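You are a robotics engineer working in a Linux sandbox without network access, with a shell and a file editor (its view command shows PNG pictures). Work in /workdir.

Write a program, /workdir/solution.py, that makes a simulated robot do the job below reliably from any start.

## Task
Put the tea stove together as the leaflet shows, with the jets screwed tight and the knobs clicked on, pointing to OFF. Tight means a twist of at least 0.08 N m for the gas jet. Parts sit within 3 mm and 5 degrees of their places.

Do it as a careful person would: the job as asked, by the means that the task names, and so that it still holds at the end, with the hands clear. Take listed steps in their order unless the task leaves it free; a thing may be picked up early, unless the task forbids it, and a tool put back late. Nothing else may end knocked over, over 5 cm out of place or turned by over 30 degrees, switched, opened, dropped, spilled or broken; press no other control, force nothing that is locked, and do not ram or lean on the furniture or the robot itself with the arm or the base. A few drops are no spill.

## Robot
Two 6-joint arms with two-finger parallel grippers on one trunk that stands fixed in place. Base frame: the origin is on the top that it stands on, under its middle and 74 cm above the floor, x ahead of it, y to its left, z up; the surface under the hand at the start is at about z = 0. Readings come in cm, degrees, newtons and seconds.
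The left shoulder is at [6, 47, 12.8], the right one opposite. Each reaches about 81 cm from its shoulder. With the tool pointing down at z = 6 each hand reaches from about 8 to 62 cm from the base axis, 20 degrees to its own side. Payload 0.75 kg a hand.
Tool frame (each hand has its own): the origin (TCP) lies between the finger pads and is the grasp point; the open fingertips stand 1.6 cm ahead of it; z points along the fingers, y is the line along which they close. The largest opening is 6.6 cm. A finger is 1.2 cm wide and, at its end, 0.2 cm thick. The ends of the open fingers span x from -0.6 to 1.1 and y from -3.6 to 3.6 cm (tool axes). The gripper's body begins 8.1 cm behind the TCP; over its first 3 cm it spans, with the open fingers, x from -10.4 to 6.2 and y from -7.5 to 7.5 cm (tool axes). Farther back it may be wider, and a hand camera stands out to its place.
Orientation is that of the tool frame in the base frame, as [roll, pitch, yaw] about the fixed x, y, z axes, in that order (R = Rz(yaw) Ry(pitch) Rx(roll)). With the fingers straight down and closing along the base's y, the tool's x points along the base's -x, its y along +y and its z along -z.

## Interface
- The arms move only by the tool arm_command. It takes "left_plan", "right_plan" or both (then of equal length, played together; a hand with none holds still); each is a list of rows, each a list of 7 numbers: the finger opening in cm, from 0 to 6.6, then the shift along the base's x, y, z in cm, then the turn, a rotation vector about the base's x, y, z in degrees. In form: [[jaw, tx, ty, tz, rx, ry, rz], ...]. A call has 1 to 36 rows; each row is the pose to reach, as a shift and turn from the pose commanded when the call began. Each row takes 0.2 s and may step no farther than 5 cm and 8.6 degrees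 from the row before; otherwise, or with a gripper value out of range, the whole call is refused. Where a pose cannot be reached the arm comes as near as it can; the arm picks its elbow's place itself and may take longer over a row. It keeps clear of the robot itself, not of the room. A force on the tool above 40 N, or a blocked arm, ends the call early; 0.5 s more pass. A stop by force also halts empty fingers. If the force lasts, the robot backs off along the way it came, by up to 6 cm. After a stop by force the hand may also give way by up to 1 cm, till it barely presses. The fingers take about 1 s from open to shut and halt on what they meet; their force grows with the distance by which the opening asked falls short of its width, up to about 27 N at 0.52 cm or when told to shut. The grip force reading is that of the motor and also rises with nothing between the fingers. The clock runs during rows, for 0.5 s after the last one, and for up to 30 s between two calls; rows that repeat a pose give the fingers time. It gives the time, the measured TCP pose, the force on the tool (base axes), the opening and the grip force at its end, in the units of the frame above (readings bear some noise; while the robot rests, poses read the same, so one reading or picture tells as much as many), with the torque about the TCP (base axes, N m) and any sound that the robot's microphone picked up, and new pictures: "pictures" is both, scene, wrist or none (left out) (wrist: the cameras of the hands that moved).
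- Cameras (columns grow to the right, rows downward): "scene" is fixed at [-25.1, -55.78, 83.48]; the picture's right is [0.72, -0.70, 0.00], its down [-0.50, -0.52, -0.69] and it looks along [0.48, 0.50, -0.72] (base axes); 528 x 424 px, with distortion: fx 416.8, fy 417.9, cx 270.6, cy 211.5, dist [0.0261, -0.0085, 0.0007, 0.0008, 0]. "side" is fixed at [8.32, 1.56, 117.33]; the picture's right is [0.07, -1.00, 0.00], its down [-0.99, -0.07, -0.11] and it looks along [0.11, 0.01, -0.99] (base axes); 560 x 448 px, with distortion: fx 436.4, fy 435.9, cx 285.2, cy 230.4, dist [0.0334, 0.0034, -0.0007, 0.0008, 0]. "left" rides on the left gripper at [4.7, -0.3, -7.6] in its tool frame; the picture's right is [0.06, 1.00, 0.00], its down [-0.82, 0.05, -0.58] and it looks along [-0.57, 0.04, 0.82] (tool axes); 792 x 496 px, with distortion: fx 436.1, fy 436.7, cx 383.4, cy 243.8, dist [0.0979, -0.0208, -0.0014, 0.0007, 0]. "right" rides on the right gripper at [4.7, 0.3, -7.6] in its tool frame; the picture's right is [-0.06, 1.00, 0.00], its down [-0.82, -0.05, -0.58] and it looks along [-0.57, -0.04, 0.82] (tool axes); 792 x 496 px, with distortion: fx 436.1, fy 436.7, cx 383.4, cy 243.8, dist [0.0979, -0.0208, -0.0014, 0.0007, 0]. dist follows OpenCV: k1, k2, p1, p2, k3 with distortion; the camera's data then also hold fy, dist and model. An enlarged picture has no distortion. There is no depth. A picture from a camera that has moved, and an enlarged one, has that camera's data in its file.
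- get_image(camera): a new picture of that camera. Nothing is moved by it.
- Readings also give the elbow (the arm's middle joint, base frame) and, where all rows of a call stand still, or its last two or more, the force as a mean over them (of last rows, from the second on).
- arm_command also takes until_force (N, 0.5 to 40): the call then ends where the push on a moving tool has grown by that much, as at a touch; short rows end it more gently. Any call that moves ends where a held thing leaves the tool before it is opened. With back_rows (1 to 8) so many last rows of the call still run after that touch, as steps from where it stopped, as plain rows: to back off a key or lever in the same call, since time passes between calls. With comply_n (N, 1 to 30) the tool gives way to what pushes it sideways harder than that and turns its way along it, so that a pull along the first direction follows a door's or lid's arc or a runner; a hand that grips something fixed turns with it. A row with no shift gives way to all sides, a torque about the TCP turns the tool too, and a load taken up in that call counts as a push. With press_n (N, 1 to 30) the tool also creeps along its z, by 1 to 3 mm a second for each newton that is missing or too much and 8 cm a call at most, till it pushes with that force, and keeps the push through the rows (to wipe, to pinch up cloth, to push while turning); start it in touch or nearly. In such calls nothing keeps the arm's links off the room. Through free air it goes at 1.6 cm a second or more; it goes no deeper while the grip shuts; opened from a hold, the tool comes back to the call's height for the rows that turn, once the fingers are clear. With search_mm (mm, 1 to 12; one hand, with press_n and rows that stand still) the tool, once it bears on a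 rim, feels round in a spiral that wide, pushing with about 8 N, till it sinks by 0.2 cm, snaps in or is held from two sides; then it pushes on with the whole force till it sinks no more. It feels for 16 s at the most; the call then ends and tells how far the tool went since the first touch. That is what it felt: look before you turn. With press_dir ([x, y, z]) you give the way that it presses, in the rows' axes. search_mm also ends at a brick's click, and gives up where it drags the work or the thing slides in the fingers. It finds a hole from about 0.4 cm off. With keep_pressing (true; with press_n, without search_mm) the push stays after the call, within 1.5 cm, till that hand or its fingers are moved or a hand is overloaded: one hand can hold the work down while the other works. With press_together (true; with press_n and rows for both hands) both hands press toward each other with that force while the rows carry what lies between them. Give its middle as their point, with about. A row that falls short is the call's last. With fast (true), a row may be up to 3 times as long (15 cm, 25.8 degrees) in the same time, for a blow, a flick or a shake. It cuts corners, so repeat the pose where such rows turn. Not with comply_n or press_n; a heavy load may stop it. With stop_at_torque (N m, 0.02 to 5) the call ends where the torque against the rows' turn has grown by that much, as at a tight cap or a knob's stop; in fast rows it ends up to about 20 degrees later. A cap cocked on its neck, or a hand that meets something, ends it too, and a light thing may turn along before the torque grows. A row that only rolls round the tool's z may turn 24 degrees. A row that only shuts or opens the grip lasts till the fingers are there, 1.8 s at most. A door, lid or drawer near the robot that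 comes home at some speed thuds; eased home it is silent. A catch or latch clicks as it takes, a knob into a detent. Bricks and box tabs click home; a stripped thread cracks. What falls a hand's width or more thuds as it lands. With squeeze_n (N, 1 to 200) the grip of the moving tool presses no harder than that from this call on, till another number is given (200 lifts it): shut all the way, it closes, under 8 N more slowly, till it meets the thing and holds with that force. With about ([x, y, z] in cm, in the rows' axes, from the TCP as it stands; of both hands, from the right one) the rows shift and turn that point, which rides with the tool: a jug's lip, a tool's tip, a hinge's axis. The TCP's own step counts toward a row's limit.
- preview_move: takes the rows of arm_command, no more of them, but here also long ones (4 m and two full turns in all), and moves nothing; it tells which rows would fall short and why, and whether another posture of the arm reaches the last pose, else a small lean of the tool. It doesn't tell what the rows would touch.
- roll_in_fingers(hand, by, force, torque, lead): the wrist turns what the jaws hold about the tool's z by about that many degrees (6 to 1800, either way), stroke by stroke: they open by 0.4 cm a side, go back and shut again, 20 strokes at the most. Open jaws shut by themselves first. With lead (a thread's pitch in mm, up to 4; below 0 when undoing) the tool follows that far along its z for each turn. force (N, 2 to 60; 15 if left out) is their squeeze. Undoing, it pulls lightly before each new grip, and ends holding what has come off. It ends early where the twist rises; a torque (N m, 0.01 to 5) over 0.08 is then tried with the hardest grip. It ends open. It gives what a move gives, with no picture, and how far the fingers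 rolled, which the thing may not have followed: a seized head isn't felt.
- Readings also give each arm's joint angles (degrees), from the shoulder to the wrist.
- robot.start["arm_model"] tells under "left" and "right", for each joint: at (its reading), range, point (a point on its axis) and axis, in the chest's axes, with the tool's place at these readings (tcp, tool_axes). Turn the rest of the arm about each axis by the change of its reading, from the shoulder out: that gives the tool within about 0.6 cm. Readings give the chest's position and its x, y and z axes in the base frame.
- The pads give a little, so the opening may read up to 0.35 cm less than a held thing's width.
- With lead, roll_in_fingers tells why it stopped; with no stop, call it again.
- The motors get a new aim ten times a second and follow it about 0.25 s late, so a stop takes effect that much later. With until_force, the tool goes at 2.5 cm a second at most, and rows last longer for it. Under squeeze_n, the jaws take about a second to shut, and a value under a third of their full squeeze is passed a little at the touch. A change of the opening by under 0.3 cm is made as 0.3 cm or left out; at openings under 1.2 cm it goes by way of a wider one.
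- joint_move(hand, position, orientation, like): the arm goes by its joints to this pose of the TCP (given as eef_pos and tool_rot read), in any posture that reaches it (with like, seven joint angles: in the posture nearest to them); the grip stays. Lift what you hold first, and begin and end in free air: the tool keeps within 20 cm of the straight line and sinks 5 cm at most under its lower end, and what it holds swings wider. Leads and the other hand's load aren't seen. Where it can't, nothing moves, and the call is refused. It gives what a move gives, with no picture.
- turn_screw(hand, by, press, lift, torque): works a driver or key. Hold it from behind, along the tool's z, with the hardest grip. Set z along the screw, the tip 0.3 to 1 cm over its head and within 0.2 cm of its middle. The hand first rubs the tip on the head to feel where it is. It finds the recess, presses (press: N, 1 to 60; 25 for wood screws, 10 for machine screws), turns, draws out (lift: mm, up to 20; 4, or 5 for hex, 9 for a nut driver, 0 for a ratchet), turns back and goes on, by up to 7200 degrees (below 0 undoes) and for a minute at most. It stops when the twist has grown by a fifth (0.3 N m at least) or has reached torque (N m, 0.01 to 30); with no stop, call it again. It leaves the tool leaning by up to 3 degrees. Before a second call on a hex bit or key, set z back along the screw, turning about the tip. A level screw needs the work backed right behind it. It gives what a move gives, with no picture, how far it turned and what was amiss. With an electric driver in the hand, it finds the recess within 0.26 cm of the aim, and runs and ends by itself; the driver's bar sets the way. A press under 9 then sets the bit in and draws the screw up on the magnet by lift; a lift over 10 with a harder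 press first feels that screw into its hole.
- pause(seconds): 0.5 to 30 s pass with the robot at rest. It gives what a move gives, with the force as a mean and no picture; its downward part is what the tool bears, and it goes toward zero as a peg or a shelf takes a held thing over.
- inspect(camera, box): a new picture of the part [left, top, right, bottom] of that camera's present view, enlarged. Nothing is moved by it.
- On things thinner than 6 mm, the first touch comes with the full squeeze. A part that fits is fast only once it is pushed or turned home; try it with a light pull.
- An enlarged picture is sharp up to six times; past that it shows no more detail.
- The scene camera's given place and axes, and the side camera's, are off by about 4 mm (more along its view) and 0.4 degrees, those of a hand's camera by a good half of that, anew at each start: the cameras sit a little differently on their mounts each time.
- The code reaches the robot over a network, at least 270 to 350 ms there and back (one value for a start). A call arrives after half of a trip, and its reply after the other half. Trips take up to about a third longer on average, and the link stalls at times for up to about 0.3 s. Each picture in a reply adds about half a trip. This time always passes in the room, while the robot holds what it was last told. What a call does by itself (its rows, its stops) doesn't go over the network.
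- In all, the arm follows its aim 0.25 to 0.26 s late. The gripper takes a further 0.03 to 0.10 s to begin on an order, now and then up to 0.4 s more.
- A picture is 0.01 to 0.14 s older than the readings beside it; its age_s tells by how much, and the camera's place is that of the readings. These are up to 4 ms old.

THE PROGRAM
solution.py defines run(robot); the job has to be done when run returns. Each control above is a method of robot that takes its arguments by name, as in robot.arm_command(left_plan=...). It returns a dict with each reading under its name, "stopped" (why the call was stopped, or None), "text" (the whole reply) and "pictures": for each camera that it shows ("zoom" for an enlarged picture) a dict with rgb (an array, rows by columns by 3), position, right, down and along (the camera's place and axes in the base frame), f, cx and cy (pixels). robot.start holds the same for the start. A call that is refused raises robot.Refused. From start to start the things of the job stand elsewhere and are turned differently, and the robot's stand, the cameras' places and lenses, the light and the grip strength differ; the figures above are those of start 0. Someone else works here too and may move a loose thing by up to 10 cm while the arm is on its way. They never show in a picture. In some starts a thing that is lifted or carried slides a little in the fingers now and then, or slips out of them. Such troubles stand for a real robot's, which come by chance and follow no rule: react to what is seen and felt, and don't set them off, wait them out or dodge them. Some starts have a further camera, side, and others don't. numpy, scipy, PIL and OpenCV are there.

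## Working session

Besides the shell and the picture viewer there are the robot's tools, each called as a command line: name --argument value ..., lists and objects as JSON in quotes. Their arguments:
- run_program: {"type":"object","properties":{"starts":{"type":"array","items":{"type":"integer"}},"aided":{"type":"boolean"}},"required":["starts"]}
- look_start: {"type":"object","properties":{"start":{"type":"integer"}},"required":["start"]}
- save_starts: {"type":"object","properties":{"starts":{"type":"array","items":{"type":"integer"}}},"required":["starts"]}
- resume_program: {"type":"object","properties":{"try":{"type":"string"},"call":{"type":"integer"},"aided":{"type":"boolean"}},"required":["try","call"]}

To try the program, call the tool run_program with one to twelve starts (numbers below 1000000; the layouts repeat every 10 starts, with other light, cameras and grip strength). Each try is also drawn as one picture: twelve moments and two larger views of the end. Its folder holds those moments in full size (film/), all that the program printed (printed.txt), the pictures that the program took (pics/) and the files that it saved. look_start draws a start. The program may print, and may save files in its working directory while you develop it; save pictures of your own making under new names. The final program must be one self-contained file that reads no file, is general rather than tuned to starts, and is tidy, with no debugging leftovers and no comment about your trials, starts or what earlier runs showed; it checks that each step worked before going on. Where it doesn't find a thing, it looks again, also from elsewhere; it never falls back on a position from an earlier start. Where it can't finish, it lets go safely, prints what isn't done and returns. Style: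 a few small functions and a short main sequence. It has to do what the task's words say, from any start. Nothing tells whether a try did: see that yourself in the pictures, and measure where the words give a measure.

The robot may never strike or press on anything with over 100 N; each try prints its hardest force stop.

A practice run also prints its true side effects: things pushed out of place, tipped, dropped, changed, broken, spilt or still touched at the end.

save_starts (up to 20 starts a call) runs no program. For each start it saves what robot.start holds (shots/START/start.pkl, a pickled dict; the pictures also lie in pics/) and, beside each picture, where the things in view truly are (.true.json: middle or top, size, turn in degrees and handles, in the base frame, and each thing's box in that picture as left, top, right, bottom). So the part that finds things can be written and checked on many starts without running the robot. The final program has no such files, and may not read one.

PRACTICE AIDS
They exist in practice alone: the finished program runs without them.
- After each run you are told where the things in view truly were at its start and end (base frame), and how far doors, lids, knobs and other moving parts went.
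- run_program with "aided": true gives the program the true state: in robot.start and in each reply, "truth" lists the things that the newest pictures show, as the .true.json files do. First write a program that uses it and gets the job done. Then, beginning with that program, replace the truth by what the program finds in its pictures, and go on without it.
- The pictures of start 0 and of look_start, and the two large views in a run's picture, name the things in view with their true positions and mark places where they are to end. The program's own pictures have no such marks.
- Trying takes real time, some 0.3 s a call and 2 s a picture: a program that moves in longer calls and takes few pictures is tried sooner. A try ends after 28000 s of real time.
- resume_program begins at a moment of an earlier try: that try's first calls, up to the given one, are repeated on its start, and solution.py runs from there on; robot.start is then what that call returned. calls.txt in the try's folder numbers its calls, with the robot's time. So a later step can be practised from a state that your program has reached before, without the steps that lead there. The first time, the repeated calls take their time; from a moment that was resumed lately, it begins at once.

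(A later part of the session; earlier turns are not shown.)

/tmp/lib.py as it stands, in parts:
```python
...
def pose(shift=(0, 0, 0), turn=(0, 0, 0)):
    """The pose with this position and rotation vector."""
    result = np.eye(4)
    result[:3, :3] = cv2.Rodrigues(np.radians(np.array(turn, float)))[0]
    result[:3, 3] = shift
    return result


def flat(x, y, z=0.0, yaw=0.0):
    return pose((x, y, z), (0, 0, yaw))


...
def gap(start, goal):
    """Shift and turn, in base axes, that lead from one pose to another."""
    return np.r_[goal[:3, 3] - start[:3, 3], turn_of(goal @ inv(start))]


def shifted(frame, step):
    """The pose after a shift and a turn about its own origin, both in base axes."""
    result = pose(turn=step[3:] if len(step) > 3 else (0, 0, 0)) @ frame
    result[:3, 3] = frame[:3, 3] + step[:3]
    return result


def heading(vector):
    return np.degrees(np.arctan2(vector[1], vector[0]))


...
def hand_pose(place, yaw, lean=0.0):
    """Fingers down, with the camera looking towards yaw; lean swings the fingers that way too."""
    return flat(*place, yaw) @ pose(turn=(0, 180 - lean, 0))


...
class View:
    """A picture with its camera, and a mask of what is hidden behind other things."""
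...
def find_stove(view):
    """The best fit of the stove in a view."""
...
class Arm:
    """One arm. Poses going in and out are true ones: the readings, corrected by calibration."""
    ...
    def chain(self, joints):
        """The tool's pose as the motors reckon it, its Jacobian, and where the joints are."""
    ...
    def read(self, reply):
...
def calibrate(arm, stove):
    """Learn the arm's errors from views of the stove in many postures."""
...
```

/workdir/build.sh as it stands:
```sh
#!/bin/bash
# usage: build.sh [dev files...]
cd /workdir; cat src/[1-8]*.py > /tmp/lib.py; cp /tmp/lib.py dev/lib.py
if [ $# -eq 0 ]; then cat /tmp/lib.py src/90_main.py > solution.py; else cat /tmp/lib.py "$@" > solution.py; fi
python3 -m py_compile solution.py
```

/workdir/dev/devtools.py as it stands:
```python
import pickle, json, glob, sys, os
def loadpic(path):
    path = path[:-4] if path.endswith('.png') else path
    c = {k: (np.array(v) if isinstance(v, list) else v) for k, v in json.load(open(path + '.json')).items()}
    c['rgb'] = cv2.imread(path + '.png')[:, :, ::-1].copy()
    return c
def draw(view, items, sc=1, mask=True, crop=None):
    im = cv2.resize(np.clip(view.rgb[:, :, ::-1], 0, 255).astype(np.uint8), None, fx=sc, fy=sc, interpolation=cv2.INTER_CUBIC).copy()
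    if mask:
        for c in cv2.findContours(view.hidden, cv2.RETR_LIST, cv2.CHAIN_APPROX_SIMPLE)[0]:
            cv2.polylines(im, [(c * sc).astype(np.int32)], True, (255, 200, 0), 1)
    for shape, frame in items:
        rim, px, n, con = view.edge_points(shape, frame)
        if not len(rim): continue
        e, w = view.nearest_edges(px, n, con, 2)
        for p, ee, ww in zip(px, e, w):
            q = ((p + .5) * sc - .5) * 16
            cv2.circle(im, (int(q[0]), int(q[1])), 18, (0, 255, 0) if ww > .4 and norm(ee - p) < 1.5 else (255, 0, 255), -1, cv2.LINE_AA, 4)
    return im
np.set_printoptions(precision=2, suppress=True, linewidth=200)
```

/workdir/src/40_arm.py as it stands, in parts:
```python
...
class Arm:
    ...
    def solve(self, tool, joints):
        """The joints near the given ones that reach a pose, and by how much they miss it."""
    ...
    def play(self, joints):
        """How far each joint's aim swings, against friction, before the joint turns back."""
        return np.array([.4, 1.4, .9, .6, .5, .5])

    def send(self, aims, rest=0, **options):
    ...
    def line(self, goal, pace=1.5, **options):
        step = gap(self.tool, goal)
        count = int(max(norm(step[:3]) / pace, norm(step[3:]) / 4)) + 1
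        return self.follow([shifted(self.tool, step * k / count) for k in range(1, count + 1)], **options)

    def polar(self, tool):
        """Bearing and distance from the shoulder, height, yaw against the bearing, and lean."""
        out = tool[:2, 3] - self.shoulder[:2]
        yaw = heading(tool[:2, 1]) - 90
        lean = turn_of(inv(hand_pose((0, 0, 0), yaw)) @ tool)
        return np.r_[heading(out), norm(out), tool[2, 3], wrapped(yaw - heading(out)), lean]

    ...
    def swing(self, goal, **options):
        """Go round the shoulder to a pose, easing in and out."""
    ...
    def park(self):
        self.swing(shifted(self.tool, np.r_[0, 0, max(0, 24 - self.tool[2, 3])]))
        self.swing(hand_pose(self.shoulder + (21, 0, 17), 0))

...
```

View /workdir/v/m.png

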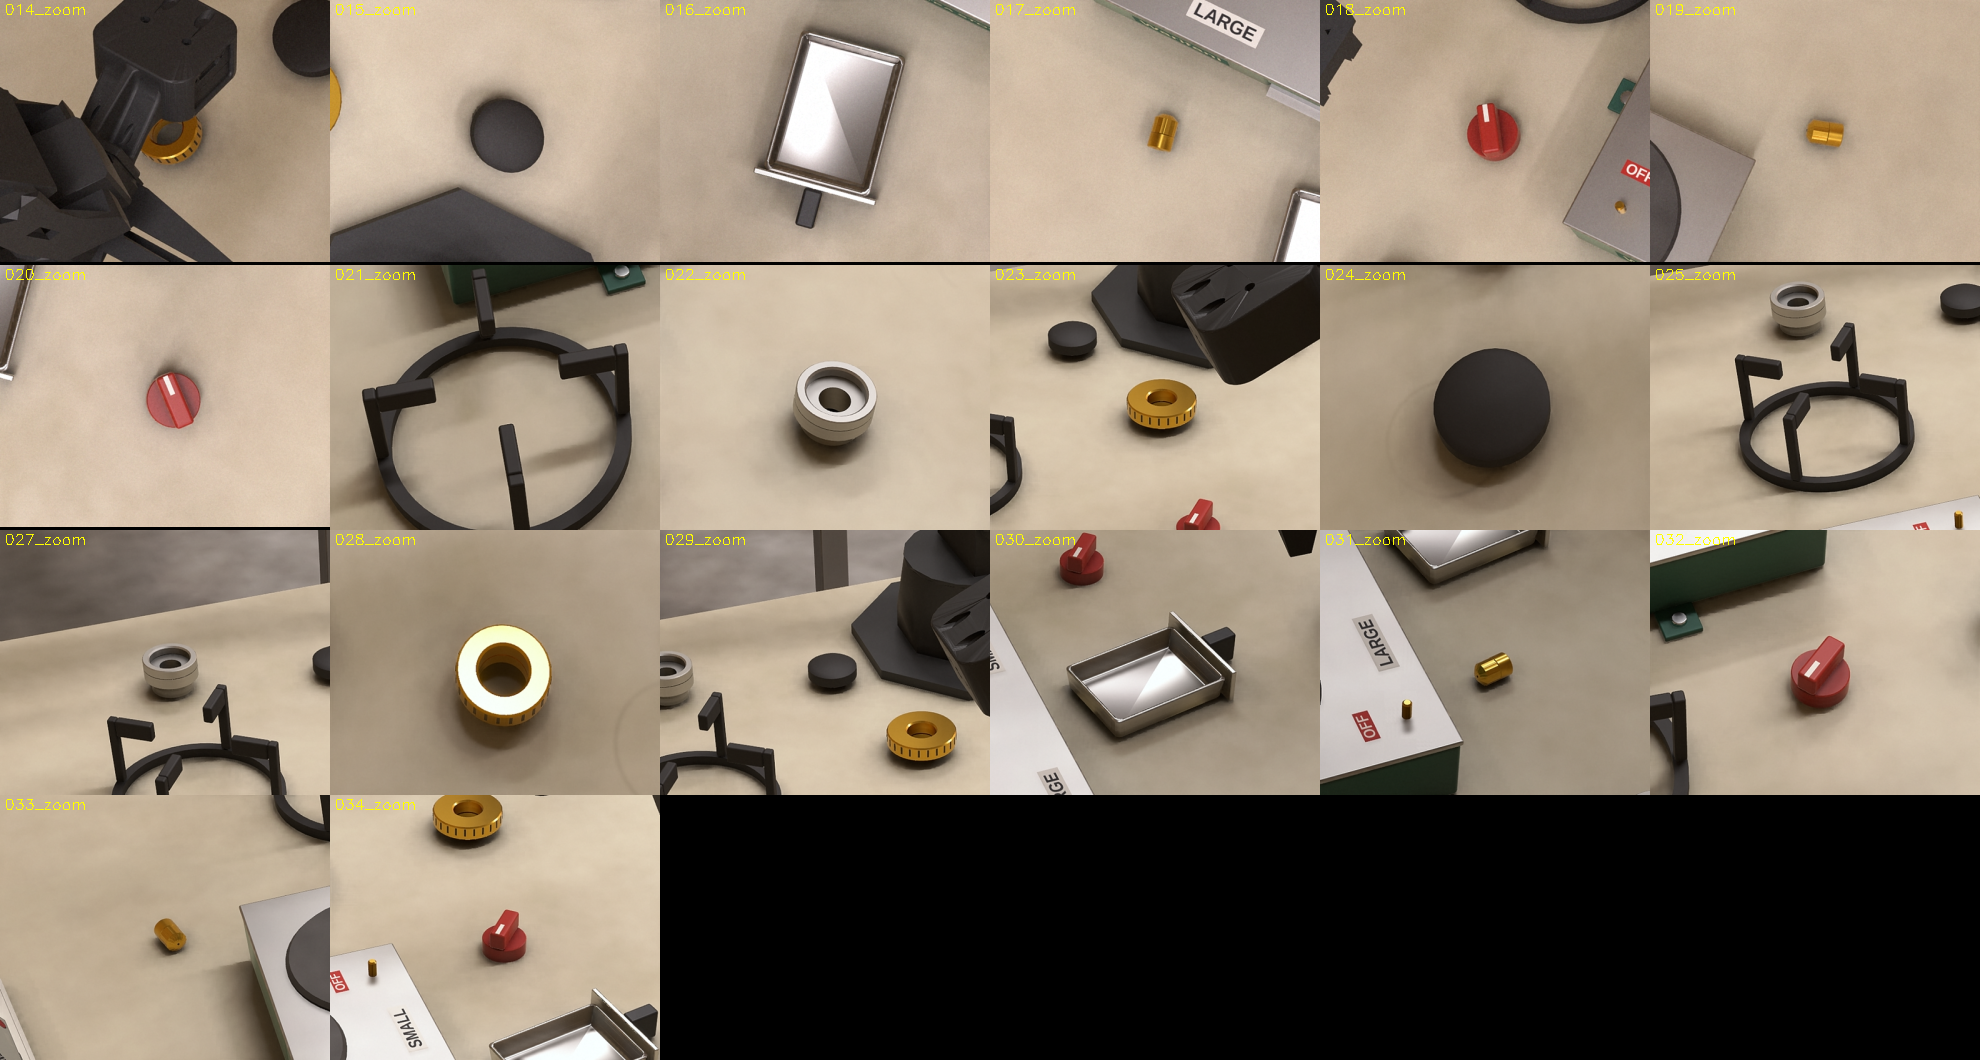

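View /workdir/v/m2.png

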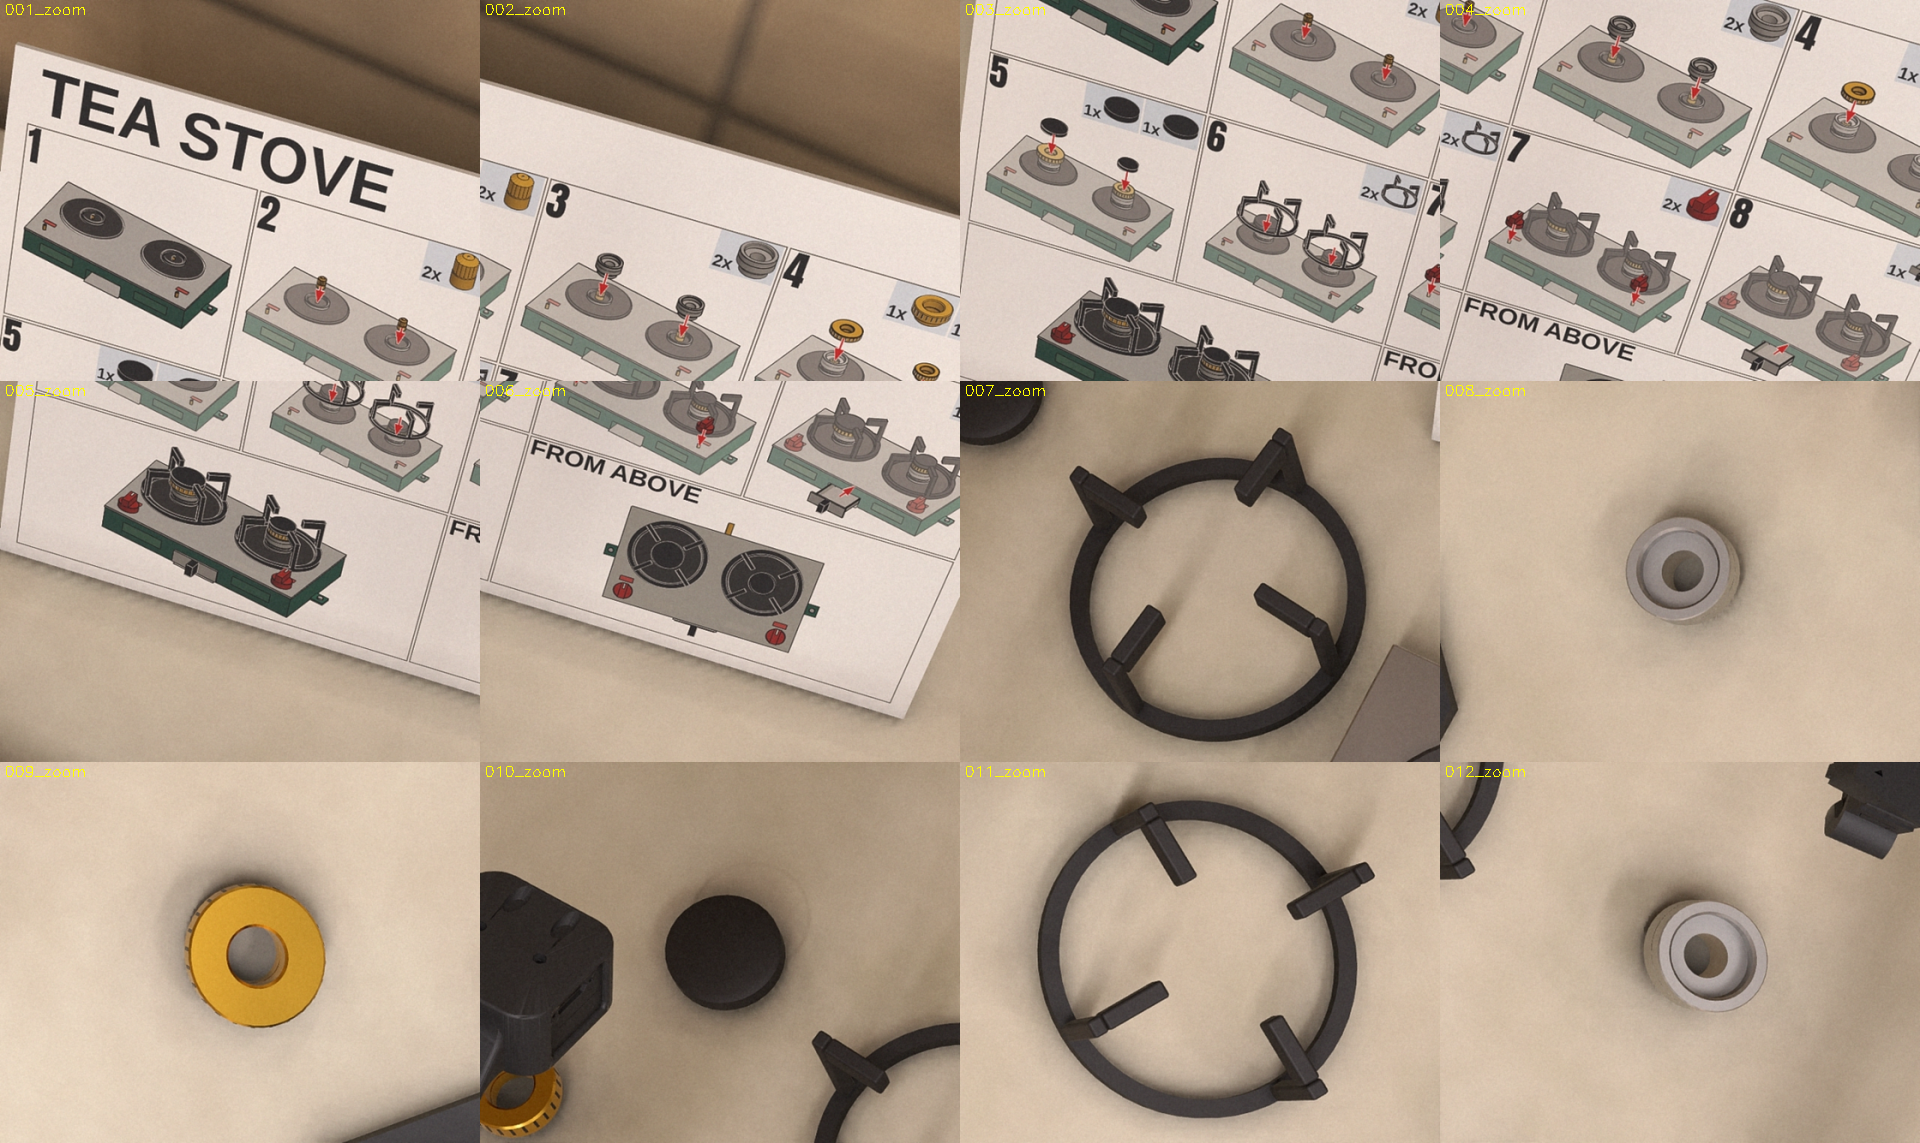

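```bash
cd /workdir/dev && cat > t5.py <<'E'
exec(open('lib.py').read()); exec(open('devtools.py').read())
D=pickle.load(open('../runs/007_start3/log.pkl','rb'))
class R: start=D['start']
for name in ('left','right'):
    a=Arm(R,name)
    L=[l for l in D['log'] if l['arm']==name]
    E=[];T=[];J=[]
    for l in L:
        _,jac,_=a.chain(l['joints'])
        r=l['r']; F=np.r_[r[name+'_wrist_force'],r[name+'_wrist_torque']]
        Jm=jac.copy(); Jm[:3]=np.degrees(Jm[:3])/100
        T.append(Jm.T@F); E.append(l['aim']-l['joints']); J.append(l['joints'])
    E,T,J=map(np.array,(E,T,J))
    for j in range(6):
        A=np.c_[E[:,j],np.ones(len(E))]
        c=np.linalg.lstsq(A,T[:,j],rcond=None)[0]
        print(name,j,'Nm/deg %.3f off %.3f'%tuple(c),'res %.3f'%np.std(A@c-T[:,j]),'range',E[:,j].min().round(2),E[:,j].max().round(2))
    if name=='left':
        for l,e,t in zip(L,E,T): print(l['tag'],l['joints'],e,t)
print(D['log'][5]['r']['text'])
E
python3 t5.py | cut -c1-200
```

```text
left 0 Nm/deg 0.408 off -0.228 res 0.451 range -0.04 1.19
left 1 Nm/deg 0.421 off 0.683 res 0.880 range -1.96 1.14
left 2 Nm/deg -1.580 off 0.701 res 3.172 range -1.73 1.95
left 3 Nm/deg -0.121 off -0.076 res 0.205 range -1.26 0.44
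left 4 Nm/deg 0.456 off 0.496 res 2.435 range -2.14 0.65
left 5 Nm/deg -0.015 off 0.008 res 0.030 range -0.32 0.97
 [ 49.35  -0.07  80.42  -0.04 100.53  49.09] [0. 0. 0. 0. 0. 0.] [-0.02  0.06  0.1  -0.06  0.16  0.  ]
 [ -1.02 -26.58 101.34   1.04 105.3   -1.1 ] [ 0.81 -0.6   1.18 -0.74 -0.6   0.79] [ 0.12 -0.13 -2.47  0.08 -1.57  0.03]
cal [ 55.89  30.26  33.99  -0.29 116.8    1.71] [ 0.34 -0.68  0.72 -1.02 -0.57 -0.06] [-0.19 -0.08  0.97 -0.08  1.33  0.01]
cal [ 56.66  31.82  31.24  -0.3  117.8    1.77] [ 0.46 -0.38  0.23 -1.03 -0.18 -0.12] [0.03 2.22 4.07 0.06 3.56 0.01]
cal [ 56.67  31.91  31.03  -0.3  117.91   1.67] [ 0.45 -0.47  0.43 -1.03 -0.29 -0.02] [ 0.23  1.69  3.56  0.13  3.33 -0.02]
cal [ 58.16  29.77  43.94   4.65 107.66  75.85] [ 0.04 -1.39  0.    0.44  0.02  0.07] [-0.77 -1.52 -5.01 -0.24 -4.35 -0.01]
cal [ 58.18  29.64  44.11   4.67 107.52  75.87] [ 0.02 -1.25 -0.17  0.41  0.15  0.04] [-0.67 -0.38 -2.84 -0.25 -2.79  0.01]
cal [ 55.47 -28.25 115.61   2.23  60.11   7.38] [ 0.28 -0.5   0.54 -0.53 -0.56  0.5 ] [ 0.43 -0.66 -3.31  0.21 -1.64 -0.05]
cal [ 53.58 -30.5  117.53   5.64  58.89   1.18] [ 0.31 -0.73  0.78 -0.71 -0.77  0.79] [ 0.34 -0.47 -3.27  0.27 -1.64 -0.04]
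cal [ 53.62 -30.63 117.7    5.55  58.83   1.33] [ 0.27 -0.6   0.6  -0.62 -0.7   0.63] [-0.29 -0.51 -3.3  -0.03 -1.69 -0.01]
cal [ 45.35  28.7   46.23   8.18 107.47 -66.8 ] [ 0.56 -0.86  0.93 -1.13 -1.55 -0.32] [ 0.15  2.18  4.57 -0.14  3.32  0.02]
cal [ 45.8   35.83  34.13   5.29 113.51 -73.04] [ 0.61 -1.31  1.95 -1.26 -2.14 -0.18] [ 0.1   2.53  4.49 -0.06  3.72  0.02]
cal [ 45.81  35.78  34.17   5.26 113.43 -73.04] [ 0.6  -1.26  1.91 -1.23 -2.05 -0.18] [ 0.49  1.98  4.08  0.14  3.58 -0.02]
cal [ 33.08  21.16  75.54  29.17  77.37 -71.3 ] [ 0.2  -1.95  1.05 -0.25 -1.72 -0.01] [-1.91  0.54 -3.75  0.08 -3.24  0.04]
cal [ 33.07  21.17  75.68  29.33  77.31 -71.26] [ 0.21 -1.96  0.91 -0.41 -1.65 -0.06] [-1.11 -0.07 -3.79  0.36 -2.91 -0.05]
cal [ 51.1   29.31  49.21   5.19 116.61   1.3 ] [ 0.45  0.11 -0.38 -0.55  0.13  0.37] [ 0.48  1.3   3.94 -0.06  2.79  0.02]
cal [ 51.11  29.34  49.15   5.2  116.64   1.31] [ 0.44  0.08 -0.31 -0.56  0.09  0.36] [ 0.08  1.35  3.86 -0.24  2.73  0.01]
cal [ 69.01  20.51  74.74 -19.44  76.98  73.14] [ 0.02  0.51 -1.18 -0.04  0.58  0.12] [-1.    1.16  3.85  0.36  2.48  0.01]
cal [ 69.06  20.53  74.7  -19.66  76.99  73.32] [-0.04  0.49 -1.14  0.17  0.57 -0.06] [-1.    0.83  3.02  0.22  1.94 -0.01]
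cal [49.14 37.43 48.68  6.64 95.88  0.67] [ 0.12  0.31 -1.15 -0.59  0.39 -0.  ] [ 0.69  1.79  4.7  -0.09  3.72  0.01]
cal [49.14 37.48 48.58  6.64 95.94  0.67] [ 0.12  0.26 -1.05 -0.59  0.33 -0.01] [ 0.58  1.88  4.6  -0.09  3.55 -0.  ]
go [32.51 34.3  56.77  4.74 90.77  1.12] [ 0.22 -1.19 -0.53 -0.67  0.17  0.44] [-0.59 -1.29 -5.52  0.07 -4.39 -0.  ]
play52 [31.3  32.15 59.04  3.61 89.36 -0.2 ] [ 0.24 -1.03 -0.79 -1.03  0.38  0.25] [ 0.04 -0.07 -3.36  0.25 -2.99  0.01]
play52 [33.48 34.41 55.98  6.09 91.5   2.4 ] [ 0.45  0.7  -1.73 -0.51  0.65  0.66] [ 0.56  1.7   4.6  -0.14  3.36 -0.01]
play52 [31.24 32.6  58.45  3.61 89.89 -0.02] [ 0.29 -1.48 -0.2  -1.03 -0.15  0.07] [-0.26 -0.82 -5.11  0.14 -4.15  0.02]
play52 [33.36 34.68 55.52  6.29 91.79  2.42] [ 0.57  0.43 -1.27 -0.71  0.36  0.64] [ 0.12  2.17  4.87 -0.32  3.34 -0.01]
go [32.56  7.06 98.61  5.31 76.79  0.29] [ 0.22 -0.88  0.35 -0.74 -0.63  0.36] [-0.34  0.16 -3.36  0.09 -2.23  0.04]
play38 [ 31.4    5.1  100.52   3.72  75.56  -1.18] [ 0.17 -0.93  0.44 -0.65 -0.61  0.33] [ 0.25 -0.   -3.28  0.37 -2.06  0.02]
play38 [33.59  7.66 97.75  6.61 77.39  1.4 ] [ 0.38  0.52 -0.79 -0.54 -0.04  0.75] [ 0.21  0.82  3.66 -0.29  2.   -0.04]
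play38 [ 31.39   4.74 101.01   3.93  75.24  -1.37] [ 0.18 -0.56 -0.06 -0.86 -0.29  0.52] [ 0.06  0.05 -3.51  0.31 -2.22  0.07]
play38 [33.55  7.61 97.83  6.52 77.46  1.49] [ 0.42  0.57 -0.87 -0.44 -0.1   0.66] [ 0.28  0.73  3.58 -0.2   1.95 -0.03]
go [ 30.71 -23.49 130.     5.51  75.23  -0.85] [ 0.8  -0.14  0.63 -0.66 -0.38  0.9 ] [-0.25 -0.21 -2.69  0.07 -1.88 -0.03]
play22 [ 29.63 -25.89 132.19   4.25  74.56  -2.26] [ 0.68  0.27  0.45 -0.9  -0.91  0.8 ] [-0.06 -0.11 -2.62  0.19 -1.33  0.04]
play22 [ 31.91 -22.77 129.35   6.82  76.59   0.58] [ 0.8   1.14 -0.72 -0.47 -0.53  0.97] [ 0.07  0.52  2.93 -0.28  1.16 -0.02]
play22 [ 29.67 -25.82 132.33   4.24  74.53  -2.12] [ 0.64  0.19  0.3  -0.9  -0.88  0.67] [ 0.12 -0.18 -2.67  0.45 -1.29  0.06]
play22 [ 32.05 -22.55 129.17   6.63  76.63   0.86] [ 0.66  0.92 -0.54 -0.28 -0.57  0.68] [ 0.02  0.44  2.67 -0.35  1.04 -0.05]
survey [ 78.06  10.63  63.99   5.68 107.62   1.83] [ 0.58 -0.2   0.19 -0.83 -0.54 -0.  ] [ 0.27  1.42  3.77 -0.11  2.09  0.03]
survey [ 78.1   10.7   63.84   5.68 107.71   1.78] [ 0.54 -0.26  0.34 -0.83 -0.63  0.05] [ 0.13  1.18  3.4  -0.18  1.93  0.02]
survey [ 76.2  -27.57 102.11   5.3  105.75   0.08] [ 0.55 -0.69  1.21 -0.99 -0.47  0.14] [-0.03  0.08 -2.5   0.17 -1.72 -0.  ]
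survey [ 76.03 -27.69 102.34   5.3  105.77  -0.19] [ 0.73 -0.56  0.98 -0.99 -0.49  0.41] [ 0.04  0.1  -2.49  0.29 -1.65  0.01]
survey [ 41.17 -24.99 101.62   5.02 105.72  -0.63] [ 0.32  0.3  -0.03 -0.73 -0.5   0.39] [ 0.13 -0.05  1.91  0.05  0.79 -0.  ]
survey [ 41.15 -24.95 101.57   5.02 105.73  -0.65] [ 0.33  0.25  0.02 -0.72 -0.51  0.4 ] [ 0.44  0.19  2.28  0.31  1.01 -0.05]
survey [ 42.6   14.17  58.41   5.21 109.49   1.68] [ 0.32  0.15 -0.8  -0.64  0.02  0.03] [ 0.01  1.24  3.95 -0.3   2.54  0.  ]
survey [ 42.6   14.17  58.37   5.2  109.43   1.68] [ 0.31  0.15 -0.76 -0.64  0.08  0.03] [ 0.16  1.28  3.71 -0.16  2.34  0.06]
survey [  7.01  15.98  54.84   5.21 110.85   0.5 ] [ 0.19 -0.23  0.17 -0.61 -0.16 -0.07] [ 0.14  1.23  3.25 -0.15  2.06  0.05]
survey [  7.01  16.    54.77   5.21 110.9    0.51] [ 0.19 -0.24  0.24 -0.61 -0.21 -0.07] [-0.24  1.08  2.95 -0.3   1.88  0.03]
survey [  5.42 -25.26 100.78   5.46 105.78  -1.06] [ 0.77 -0.72  1.19 -0.84 -0.51  0.55] [-0.34 -0.18 -2.77 -0.04 -1.7  -0.04]
survey [  5.43 -25.25 100.83   5.46 105.82  -1.05] [ 0.76 -0.73  1.14 -0.84 -0.54  0.54] [-0.18  0.05 -2.18  0.08 -1.51 -0.03]
survey [-28.17 -22.91 100.35   4.97 105.07   0.96] [ 1.1   0.15  0.19 -0.8  -0.77  0.76] [ 0.03  0.48  2.   -0.2   0.99  0.04]
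survey [-28.18 -22.91 100.35   4.96 104.97   0.95] [ 1.11  0.15  0.2  -0.8  -0.68  0.78] [ 0.09  0.49  2.19 -0.1   1.09  0.06]
survey [-28.27 -22.86 100.28   5.06 105.     0.89] [ 1.19  0.1   0.27 -0.9  -0.71  0.84] [ 0.01  0.26  1.94 -0.18  1.12  0.02]
survey [ -3.25 -26.65 102.64   4.94 105.84  -0.56] [ 0.99 -0.59  1.01 -0.66 -0.53  0.6 ] [-0.16  0.04 -2.76  0.08 -1.81 -0.02]
right 0 Nm/deg -0.094 off 0.076 res 0.281 range -0.38 2.27
right 1 Nm/deg 0.190 off 0.389 res 0.887 range -2.24 1.59
right 2 Nm/deg -0.910 off 1.024 res 2.883 range -1.1 4.57
right 3 Nm/deg 0.005 off -0.002 res 0.139 range -3.11 0.71
right 4 Nm/deg 0.168 off 0.365 res 2.083 range -4.5 0.08
right 5 Nm/deg 0.013 off -0.008 res 0.036 range -0.16 3.46
time_s: 20.6
left_eef_pos: [32.4, 8.2, 28.77]
left_tool_rot: [179.7, -1.0, 126.0]
left_wrist_force: [-3.0, 5.1, -1.5]
left_wrist_torque: [0.14, 0.08, 0.01]
left_width: 6.6
left_grasp_force: 0.0
left_joint angles: [55.9, 30.1, 0.0, 34.3, -0.3, 116.6, 1.7]
left_elbow: [17.3, 30.31, 35.8]
right_eef_pos: [26.79, -47.13, 30.41]
right_tool_rot: [179.1, -0.2, 179.9]
right_wrist_force: [4.3, 1.2, 3.3]
right_wrist_torque: [-0.06, -0.2, -0.04]
right_width: 6.6
right_grasp_force: 0.1
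right_joint angles: [-1.3, -26.4, 0.0, 100.8, 1.0, 105.8, -0.9]
right_elbow: [-2.0, -46.8, 42.31]
left joints allow a turn about the tool's z of: [170.0, -170.0]
chest position: [0.01, -0.0, 12.8]
chest axes: [[1.0, 0.0, 0.0], [0.0, 1.0, 0.0], [0.0, 0.0, 1.0]]
```

```bash
cd /workdir && python3 - <<'E'
import re
s=open('src/40_arm.py').read()
s=s.replace("""        return np.array([.4, 1.4, .9, .6, .5, .5])
""","""        reach = 30.6 * np.sin(np.radians(joints[1] + 11)) + 30 * np.sin(np.radians(joints[1] + joints[2]))
        return np.array([.15, .2 + .028 * reach, .95, .45, .4, .15])
""")
s=s.replace("""    def polar(self, tool):""","""    def nudge(self, goal, **options):
        \"\"\"One small step to a pose. A stiff joint that would barely turn back stays, and the others make up for it.\"\"\"
        jacobian, miss = self.chain(self.joints + self.errors[:6])[1], gap(self.tool, goal)
        step = np.linalg.solve(jacobian, miss)
        free = (step * self.way >= 0) | (abs(step) > (0, .25, .3, .3, 0, .2))
        weights = np.array([1, 1, .5, .04, .04, .04])
        step[:] = 0
        step[free] = np.linalg.lstsq(jacobian[:, free] * weights[:, None], miss * weights, rcond=None)[0]
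        way = np.where(abs(step) > .03, np.sign(step), self.way)
        aim = self.aim + step + (way - self.way) * self.play(self.joints) / 2
        self.way = way
        return self.send([aim], rest=1, **options)

    def settle(self, goal, tolerance=.06):
        for _ in range(7):
            if norm(gap(self.tool, goal) * (1, 1, .5, .04, .04, .04)) < tolerance:
                break
            self.nudge(goal)

    def grip(self, opening, squeeze=200):
        self.jaw = opening
        self.send([self.aim], rest=2, squeeze_n=squeeze)

    def polar(self, tool):""")
open('src/40_arm.py','w').write(s)
E
cat > dev/hooks0.py <<'E'
LOG = []
TAG = ['']
_send = Arm.send
def send(self, aims, rest=0, **o):
    ok = _send(self, aims, rest, **o)
    r = self.reply
    LOG.append(dict(arm=self.name, aim=self.aim.copy(), way=self.way.copy(), joints=self.joints.copy(), tool=self.tool, camera=self.camera, errors=self.errors.copy(), mount=self.mount, tag=TAG[0], r=r))
    if r['stopped']: print('STOPPED', self.name, TAG[0], r['stopped'])
    return ok
Arm.send = send
E
cat > dev/e4.py <<'E'
GRIP = {'mixer cup': (4.5, 1.9, 0), 'large flame crown': (5.6, .9, 0), 'small flame crown': (4.3, .9, 0), 'large burner cap': (5.6, .8, 0), 'small burner cap': (4.3, .8, 0),
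        'gas knob': (1.2, 1.5, 0), 'gas jet': (1.6, .3, 0)}
def run(robot):
    arms = [Arm(robot, n) for n in ('left', 'right')]
    for a in arms: a.park()
    pics = {c: robot.get_image(camera=c)['pictures'][c] for c in ('side', 'scene')}
    fit = max((find_stove(View(p)) for p in pics.values()), key=lambda f: f.quality)
    stove = flat(*fit.pose[:2, 3], 0, heading(fit.pose[:, 0]))
    for a in arms:
        TAG[0] = 'cal'
        calibrate(a, stove)
        print(a.errors)
        a.park()
    rng = np.random.default_rng(0)
    for a, spots in zip(arms, (((40, 50), (18, 35)), ((40, -48), (16, -28)))):
        for x, y in spots:
            TAG[0] = 'settle'
            goal = hand_pose((x, y, 4), heading(np.array([x, y]) - a.shoulder[:2]))
            a.swing(shifted(goal, np.r_[0, 0, 14])); a.grip(0); a.line(goal)
            out = []
            for k in range(6):
                g = shifted(goal, np.r_[rng.normal(size=3) * .3 * (k > 0)])
                n = len(LOG); a.settle(g); out.append('%d:%.2f' % (len(LOG) - n, norm(gap(a.tool, g)[:2])))
            print(a.name, out)
            TAG[0] = 'press'
            for k in range(14):
                a.nudge(shifted(goal, np.r_[0, 0, a.tool[2, 3] - goal[2, 3] - .5]) if k < 4 else shifted(a.tool, np.r_[0, 0, -.35]))
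            TAG[0] = 'up'
            a.line(shifted(goal, np.r_[0, 0, 14])); a.grip(6.6)
        a.park()
    pickle.dump(dict(log=LOG, stove=stove, pics=pics, start=robot.start), open('log.pkl', 'wb'))
E
./build.sh dev/devtools.py dev/hooks0.py dev/e4.py
```

```text
(no output)
```

run_program --starts '[0]' --aided true

```text
start 0: the program ran to its end; ended at 422 s after 256 calls; force stops 12, the hardest at 66 N; side effects: none; picture: runs/008_start0/film.png
truly, at the start (base frame, cm): pan support middle [35.1, 32.7, 3.3], turned -142.0 degrees; mixer cup middle [9.7, 23.4, 1.5], turned 100.0 degrees; large flame crown middle [6.3, -32.3, 1.0], turned 170.0 degrees; large burner cap middle [22.5, 50.7, 0.9], turned 11.0 degrees; pan support middle [47.0, -26.6, 3.3], turned 16.0 degrees; mixer cup middle [26.1, -33.1, 1.5], turned 5.0 degrees; small flame crown middle [8.3, 12.4, 1.0], turned -176.0 degrees; small burner cap middle [24.5, -24.2, 0.9], turned -174.0 degrees; spill pan middle [14.3, -3.7, 1.3], turned -106.0 degrees; gas jet middle [15.0, 6.9, 0.8], turned 169.0 degrees; gas knob middle [28.8, 19.2, 1.3], turned 160.0 degrees; gas jet middle [33.1, -32.5, 0.8], turned -31.0 degrees; gas knob middle [10.7, -15.4, 1.3], turned -150.0 degrees
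truly, at the end (base frame, cm): pan support middle [35.1, 32.7, 3.3], turned -142.0 degrees; mixer cup middle [9.7, 23.4, 1.5], turned 100.0 degrees; large flame crown middle [6.3, -32.3, 1.0], turned 170.0 degrees; large burner cap middle [22.5, 50.7, 0.9], turned 11.0 degrees; pan support middle [47.0, -26.6, 3.3], turned 16.0 degrees; mixer cup middle [26.1, -33.1, 1.5], turned 5.0 degrees; small flame crown middle [8.3, 12.4, 1.0], turned -176.0 degrees; small burner cap middle [24.5, -24.2, 0.9], turned -174.0 degrees; spill pan middle [14.3, -3.7, 1.3], turned -106.0 degrees; gas jet middle [15.0, 6.9, 0.8], turned 169.0 degrees; gas knob middle [28.8, 19.2, 1.3], turned 160.0 degrees; gas jet middle [33.1, -32.5, 0.8], turned -31.0 degrees; gas knob middle [10.7, -15.4, 1.3], turned -150.0 degrees
0.39 -0.1  -0.02 -0.08  0.22  0.21 -0.05  0.61 -0.08 -0.41 -0.54  0.08]
left ['1:0.04', '7:0.17', '7:0.09', '7:0.21', '2:0.02', '7:0.12']
STOPPED left press stopped in row 2 (left hand): the force on the tool passed its limit at 49 N (the readings are from after the stop); the commanded pose is now the measured one
STOPPED left press stopped in row 2 (left hand): the force on the tool passed its limit at 46 N (the readings are from after the stop); the commanded pose is now the measured one
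STOPPED left press stopped in row 2 (left hand): the force on the tool passed its limit at 46 N (the readings are from after the stop); the commanded pose is now the measured one
left ['2:0.04', '7:0.09', '2:0.05', '7:0.08', '5:0.02', '7:0.10']
STOPPED left press stopped in row 2 (left hand): the force on the tool passed its limit at 53 N (the readings are from after the stop); the commanded pose is now the measured one
STOPPED left press stopped in row 2 (left hand): the force on the tool passed its limit at 42 N (the readings are from after the stop); the commanded pose is now the measured one
right ['7:0.20', '7:0.06', '3:0.03', '7:0.17', '4:0.03', '7:0.34']
STOPPED right press stopped in row 2 (right hand): the force on the tool passed its limit at 48 N (the readings are from after the stop); the commanded pose is now the measured one
STOPPED right press stopped in row 2 (right hand): the force on the tool passed its limit at 46 N (the readings are from after the stop); the commanded pose is now the measured one
STOPPED right press stopped in row 2 (right hand): the force on the tool passed its limit at 50 N (the readings are from after the stop); the commanded pose is now the measured one
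right ['7:0.15', '1:0.03', '2:0.05', '7:0.08', '7:0.08', '7:0.18']
STOPPED right press stopped in row 2 (right hand): the force on the tool passed its limit at 66 N (the readings are from after the stop); the commanded pose is now the measured one
STOPPED right press stopped in row 2 (right hand): the force on the tool passed its limit at 49 N (the readings are from after the stop); the commanded pose is now the measured one
STOPPED right press stopped in row 2 (right hand): the force on the tool passed its limit at 62 N (the readings are from after the stop); the commanded pose is now the measured one
STOPPED right press stopped in row 2 (right hand): the force on the tool passed its limit at 41 N (the readings are from after the stop); the commanded pose is now the measured one
```

```bash
cd /workdir/dev && head -4 ../runs/008_start0/printed.txt; cat > t6.py <<'E'
exec(open('lib.py').read()); exec(open('devtools.py').read())
D=pickle.load(open('../runs/008_start0/log.pkl','rb'))
L=[l for l in D['log'] if l['tag'] in('settle','press') and l['arm']=='left']
for p,l in list(zip(L,L[1:]))[3:52]:
    print(l['tag'][0],'daim',l['aim']-p['aim'],'dj',l['joints']-p['joints'],'xyz',l['tool'][:3,3],'F',np.round(l['r']['left_wrist_force']).astype(int))
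E
python3 t6.py | cut -c1-200
```

```text
[-2.11  0.02 -0.8   5.25  3.31 -0.67  0.02  0.03  0.35 -0.32 -0.27 -0.19  0.66  0.83  0.65 -0.3   0.42 -0.3 ]
[ 0.94  0.69 -0.16 -3.87 -0.33  0.12 -0.39 -0.1  -0.02 -0.08  0.22  0.21 -0.05  0.61 -0.08 -0.41 -0.54  0.08]
left ['1:0.04', '7:0.17', '7:0.09', '7:0.21', '2:0.02', '7:0.12']
STOPPED left press stopped in row 2 (left hand): the force on the tool passed its limit at 49 N (the readings are from after the stop); the commanded pose is now the measured one
s daim [ 0.26  0.01 -0.43  0.    1.28  0.  ] dj [ 0.21  0.28 -0.85 -0.04  1.27 -0.07] xyz [40.13 49.89  4.13] F [-7  0  1]
s daim [ 0.08 -1.39  1.37  0.   -0.79  0.  ] dj [ 0.22 -0.07  0.29 -0.03 -0.09  0.35] xyz [39.99 49.76  4.05] F [10  0 -2]
s daim [-0.28 -0.19  0.13  0.   -0.3  -0.32] dj [-0.02 -0.32  0.44 -0.02 -0.76 -0.45] xyz [40.01 49.78  4.05] F [ 9  1 -2]
s daim [-0.1   0.   -1.1   0.    0.61  0.45] dj [-0.05 -0.02 -0.31 -0.    0.25  0.33] xyz [40.13 49.82  4.19] F [ 0  0 -7]
s daim [-0.05  0.    1.13  0.   -0.47 -0.03] dj [-0.11 -0.21  0.42  0.11 -0.1   0.13] xyz [39.91 49.84  4.13] F [ 8  0 -2]
s daim [ 0.01  1.46 -1.37  0.    0.71 -0.42] dj [-0.06  0.46 -0.74  0.03  0.37 -0.11] xyz [40.2  49.88  4.17] F [-8 -1  0]
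s daim [ 0.2   0.    1.11  0.    0.19 -0.2 ] dj [ 0.09  0.18  0.23 -0.09  0.47 -0.28] xyz [39.86 49.83  3.98] F [2 0 3]
s daim [-0.89  0.71 -1.48  0.   -1.31 -0.54] dj [-0.6   0.64 -0.9   0.01 -0.79 -0.65] xyz [40.61 50.22  3.97] F [-8 -1  1]
s daim [-0.13  0.05  1.31  0.   -0.1   0.25] dj [-0.11  0.18  0.57  0.07 -0.33  0.27] xyz [40.31 50.25  3.63] F [2 0 4]
s daim [-0.06  0.    0.    0.   -0.23 -0.4 ] dj [-0.01 -0.02  0.15 -0.13 -0.56 -0.38] xyz [40.41 50.29  3.58] F [ 1 -1  4]
s daim [ 0.02  0.   -1.45  0.    1.42  0.42] dj [-0.04  0.26 -0.86  0.08  1.41 -0.01] xyz [40.45 50.3   3.79] F [-6  0 -1]
s daim [ 0.02 -1.49  1.46  0.   -1.02  0.  ] dj [ 0.02 -0.54  0.84 -0.07 -0.86  0.44] xyz [40.28 50.3   3.76] F [11  0 -3]
s daim [ 0.19  0.   -1.03  0.   -0.14 -0.31] dj [-0.01 -0.25 -0.24  0.04 -0.34 -0.41] xyz [40.6  50.32  4.01] F [ 2  1 -6]
s daim [ 0.03  1.55 -0.09  0.    0.99  0.35] dj [-0.01  0.55 -0.3   0.02  1.18  0.28] xyz [40.3  50.3   3.81] F [-7  0  0]
s daim [ 0.74 -2.78  2.77  0.   -1.07  0.61] dj [ 0.72 -1.71  2.27  0.02 -1.02  0.58] xyz [39.44 49.82  3.86] F [10  0 -3]
s daim [ 0.04  0.   -1.32  0.    0.62  0.02] dj [ 0.02 -0.08 -0.64 -0.1   0.33  0.06] xyz [39.77 49.86  4.17] F [ 1  1 -7]
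s daim [-0.28  0.    0.    0.85  0.43 -0.52] dj [-0.24 -0.02 -0.06  0.97  0.33 -0.9 ] xyz [39.7  49.72  4.2 ] F [ 0  0 -6]
s daim [ 0.33  0.    0.   -1.17  0.22  0.84] dj [ 0.07 -0.03 -0.07 -0.92  0.35  0.84] xyz [39.62 49.94  4.25] F [-2  2 -5]
s daim [ 0.21  0.    1.51  0.   -1.43  0.08] dj [ 0.17 -0.01  0.62 -0.2  -0.9   0.18] xyz [39.53 49.89  4.  ] F [ 8  1 -1]
s daim [-0.23  0.   -0.99  0.91 -0.18 -0.54] dj [-0.01 -0.05 -0.13  0.65 -0.56 -0.5 ] xyz [39.82 49.73  4.08] F [ 1  0 -4]
s daim [-0.17  1.35 -0.19  0.    1.22  0.  ] dj [-0.1   0.46 -0.18  0.17  1.23  0.2 ] xyz [39.44 49.72  3.89] F [-7  0  0]
s daim [-0.23  0.    1.6  -0.8  -1.3  -0.34] dj [-0.16  0.08  0.75 -0.56 -0.87 -0.43] xyz [39.21 49.94  3.54] F [1 0 5]
s daim [ 0.02 -1.39  0.18  0.   -0.49  0.  ] dj [-0.01 -0.23  0.21 -0.02 -0.59 -0.05] xyz [39.31 49.96  3.58] F [10 -1 -2]
s daim [ 0.42  1.42 -2.2   0.    1.34  0.76] dj [ 0.39  0.25 -1.34 -0.25  0.87  0.99] xyz [39.87 49.84  3.99] F [-9  0  0]
s daim [-0.38  0.14  0.    0.92  0.2  -0.78] dj [-0.25 -0.   -0.01  0.68 -0.04 -0.7 ] xyz [39.89 49.8   3.99] F [-3  0  3]
s daim [-0.08  0.14  0.    0.    0.25  0.  ] dj [-0.13  0.13  0.07  0.3   0.47 -0.46] xyz [39.66 49.77  3.89] F [-8  0  0]
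s daim [ 0.3   0.    0.   -0.95 -0.76  0.67] dj [ 0.07  0.35 -0.34 -0.95 -0.17  0.81] xyz [39.88 50.01  3.82] F [-7  0  2]
s daim [ 0.08 -1.51  1.31  0.89 -0.2  -0.43] dj [ 0.05 -0.37  0.45  0.77 -0.19 -0.24] xyz [39.72 49.76  3.85] F [10  1 -3]
s daim [ 0.03 -0.1   0.   -0.78 -0.15 -0.04] dj [ 0.03 -0.35  0.28 -0.4  -0.33  0.02] xyz [39.7  49.85  3.94] F [ 9  1 -2]
s daim [ 0.03  1.42 -1.31  0.    0.72  0.02] dj [-0.03  0.29 -0.5  -0.08  0.27 -0.4 ] xyz [39.88 49.9   3.97] F [-9  0  0]
p daim [-0.31  0.91 -0.06  0.   -1.05  0.  ] dj [-0.21  1.01 -0.15  0.1  -0.59 -0.44] xyz [40.02 50.    3.46] F [-6  0  2]
p daim [-0.    0.56  1.39  0.   -1.06  0.73] dj [ 0.1   0.64  0.53 -0.3  -0.87  1.37] xyz [39.85 50.01  2.87] F [1 0 4]
p daim [-0.13  0.67  0.28  0.78 -1.32 -0.98] dj [-0.22  0.66  0.25  0.77 -1.3  -1.27] xyz [40.01 49.94  2.39] F [ 1 -1  4]
p daim [ 0.24  0.65  0.32 -0.89 -0.95  0.57] dj [ 0.    0.38  0.28 -0.35 -0.64  0.39] xyz [39.96 50.02  2.06] F [-1  0 12]
p daim [-0.    0.46  0.21 -0.   -0.68  0.  ] dj [ 0.06  0.04  0.02 -0.15 -0.05  0.17] xyz [39.96 50.03  2.03] F [-4 -1 21]
p daim [-0.    0.46  0.21 -0.   -0.68  0.01] dj [ 0.02 -0.05  0.11 -0.01 -0.15  0.04] xyz [39.95 50.02  2.01] F [-8 -1 32]
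p daim [-0.23 -2.11  0.01  0.75  1.48 -0.7 ] dj [ 0.19 -0.21  0.17 -0.02 -0.25  0.12] xyz [39.97 49.92  2.07] F [-2  0  1]
p daim [-0.    1.02  0.69 -0.   -0.88  0.01] dj [ 0.    0.07 -0.   -0.02 -0.06  0.12] xyz [39.98 49.92  2.03] F [-1  0 20]
p daim [-0.    0.46  0.21 -0.   -0.68  0.01] dj [-0.06 -0.1   0.19 -0.01 -0.29 -0.13] xyz [39.97 49.95  2.02] F [-6 -2 32]
p daim [-0.02 -1.62 -0.74 -0.    1.33 -0.01] dj [ 0.03 -0.11 -0.02  0.01  0.13  0.02] xyz [39.96 49.93  2.09] F [-2 -1  2]
p daim [-0.    1.02  0.69 -0.   -0.88  0.01] dj [-0.    0.    0.1  -0.02 -0.21  0.03] xyz [39.96 49.94  2.05] F [-2  0 22]
p daim [-0.    0.46  0.21 -0.01 -0.68  0.01] dj [-0.02 -0.02  0.12 -0.01 -0.19  0.  ] xyz [39.95 49.95  2.01] F [-7 -1 32]
p daim [-0.   -1.62 -0.67 -0.02  1.16  0.03] dj [ 0.02 -0.12  0.02  0.   -0.    0.02] xyz [39.96 49.94  2.07] F [-3 -1  3]
p daim [-0.    1.02  0.69 -0.01 -0.88  0.01] dj [-0.    0.03  0.04 -0.01 -0.07  0.01] xyz [39.95 49.94  2.04] F [-1 -1 19]
s daim [ 53.77 -46.16   8.76   0.08  38.1    3.46] dj [ 52.96 -45.01   8.91  -0.07  37.05   2.84] xyz [18.04 35.32 18.03] F [ 5 -4  2]
s daim [0. 0. 0. 0. 0. 0.] dj [-0.05 -0.25  0.19  0.    0.05 -0.06] xyz [17.97 35.41 18.  ] F [ 3 -4  3]
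s daim [  0.35  15.01  20.19  -0.1  -34.61   0.43] dj [  0.39  13.97  20.21  -0.01 -33.67   0.62] xyz [17.88 35.09  4.1 ] F [2 0 5]
s daim [ 0.06  0.35  0.   -0.41 -0.57  0.  ] dj [-0.12  0.18  0.22 -0.19 -0.84 -0.53] xyz [18.02 35.05  3.96] F [ 0 -1  4]
s daim [ 0.17 -0.78  0.    0.   -0.02  0.48] dj [ 0.31 -0.14  0.12 -0.19 -0.13  0.55] xyz [17.98 35.03  3.96] F [ 6 -6  0]
```

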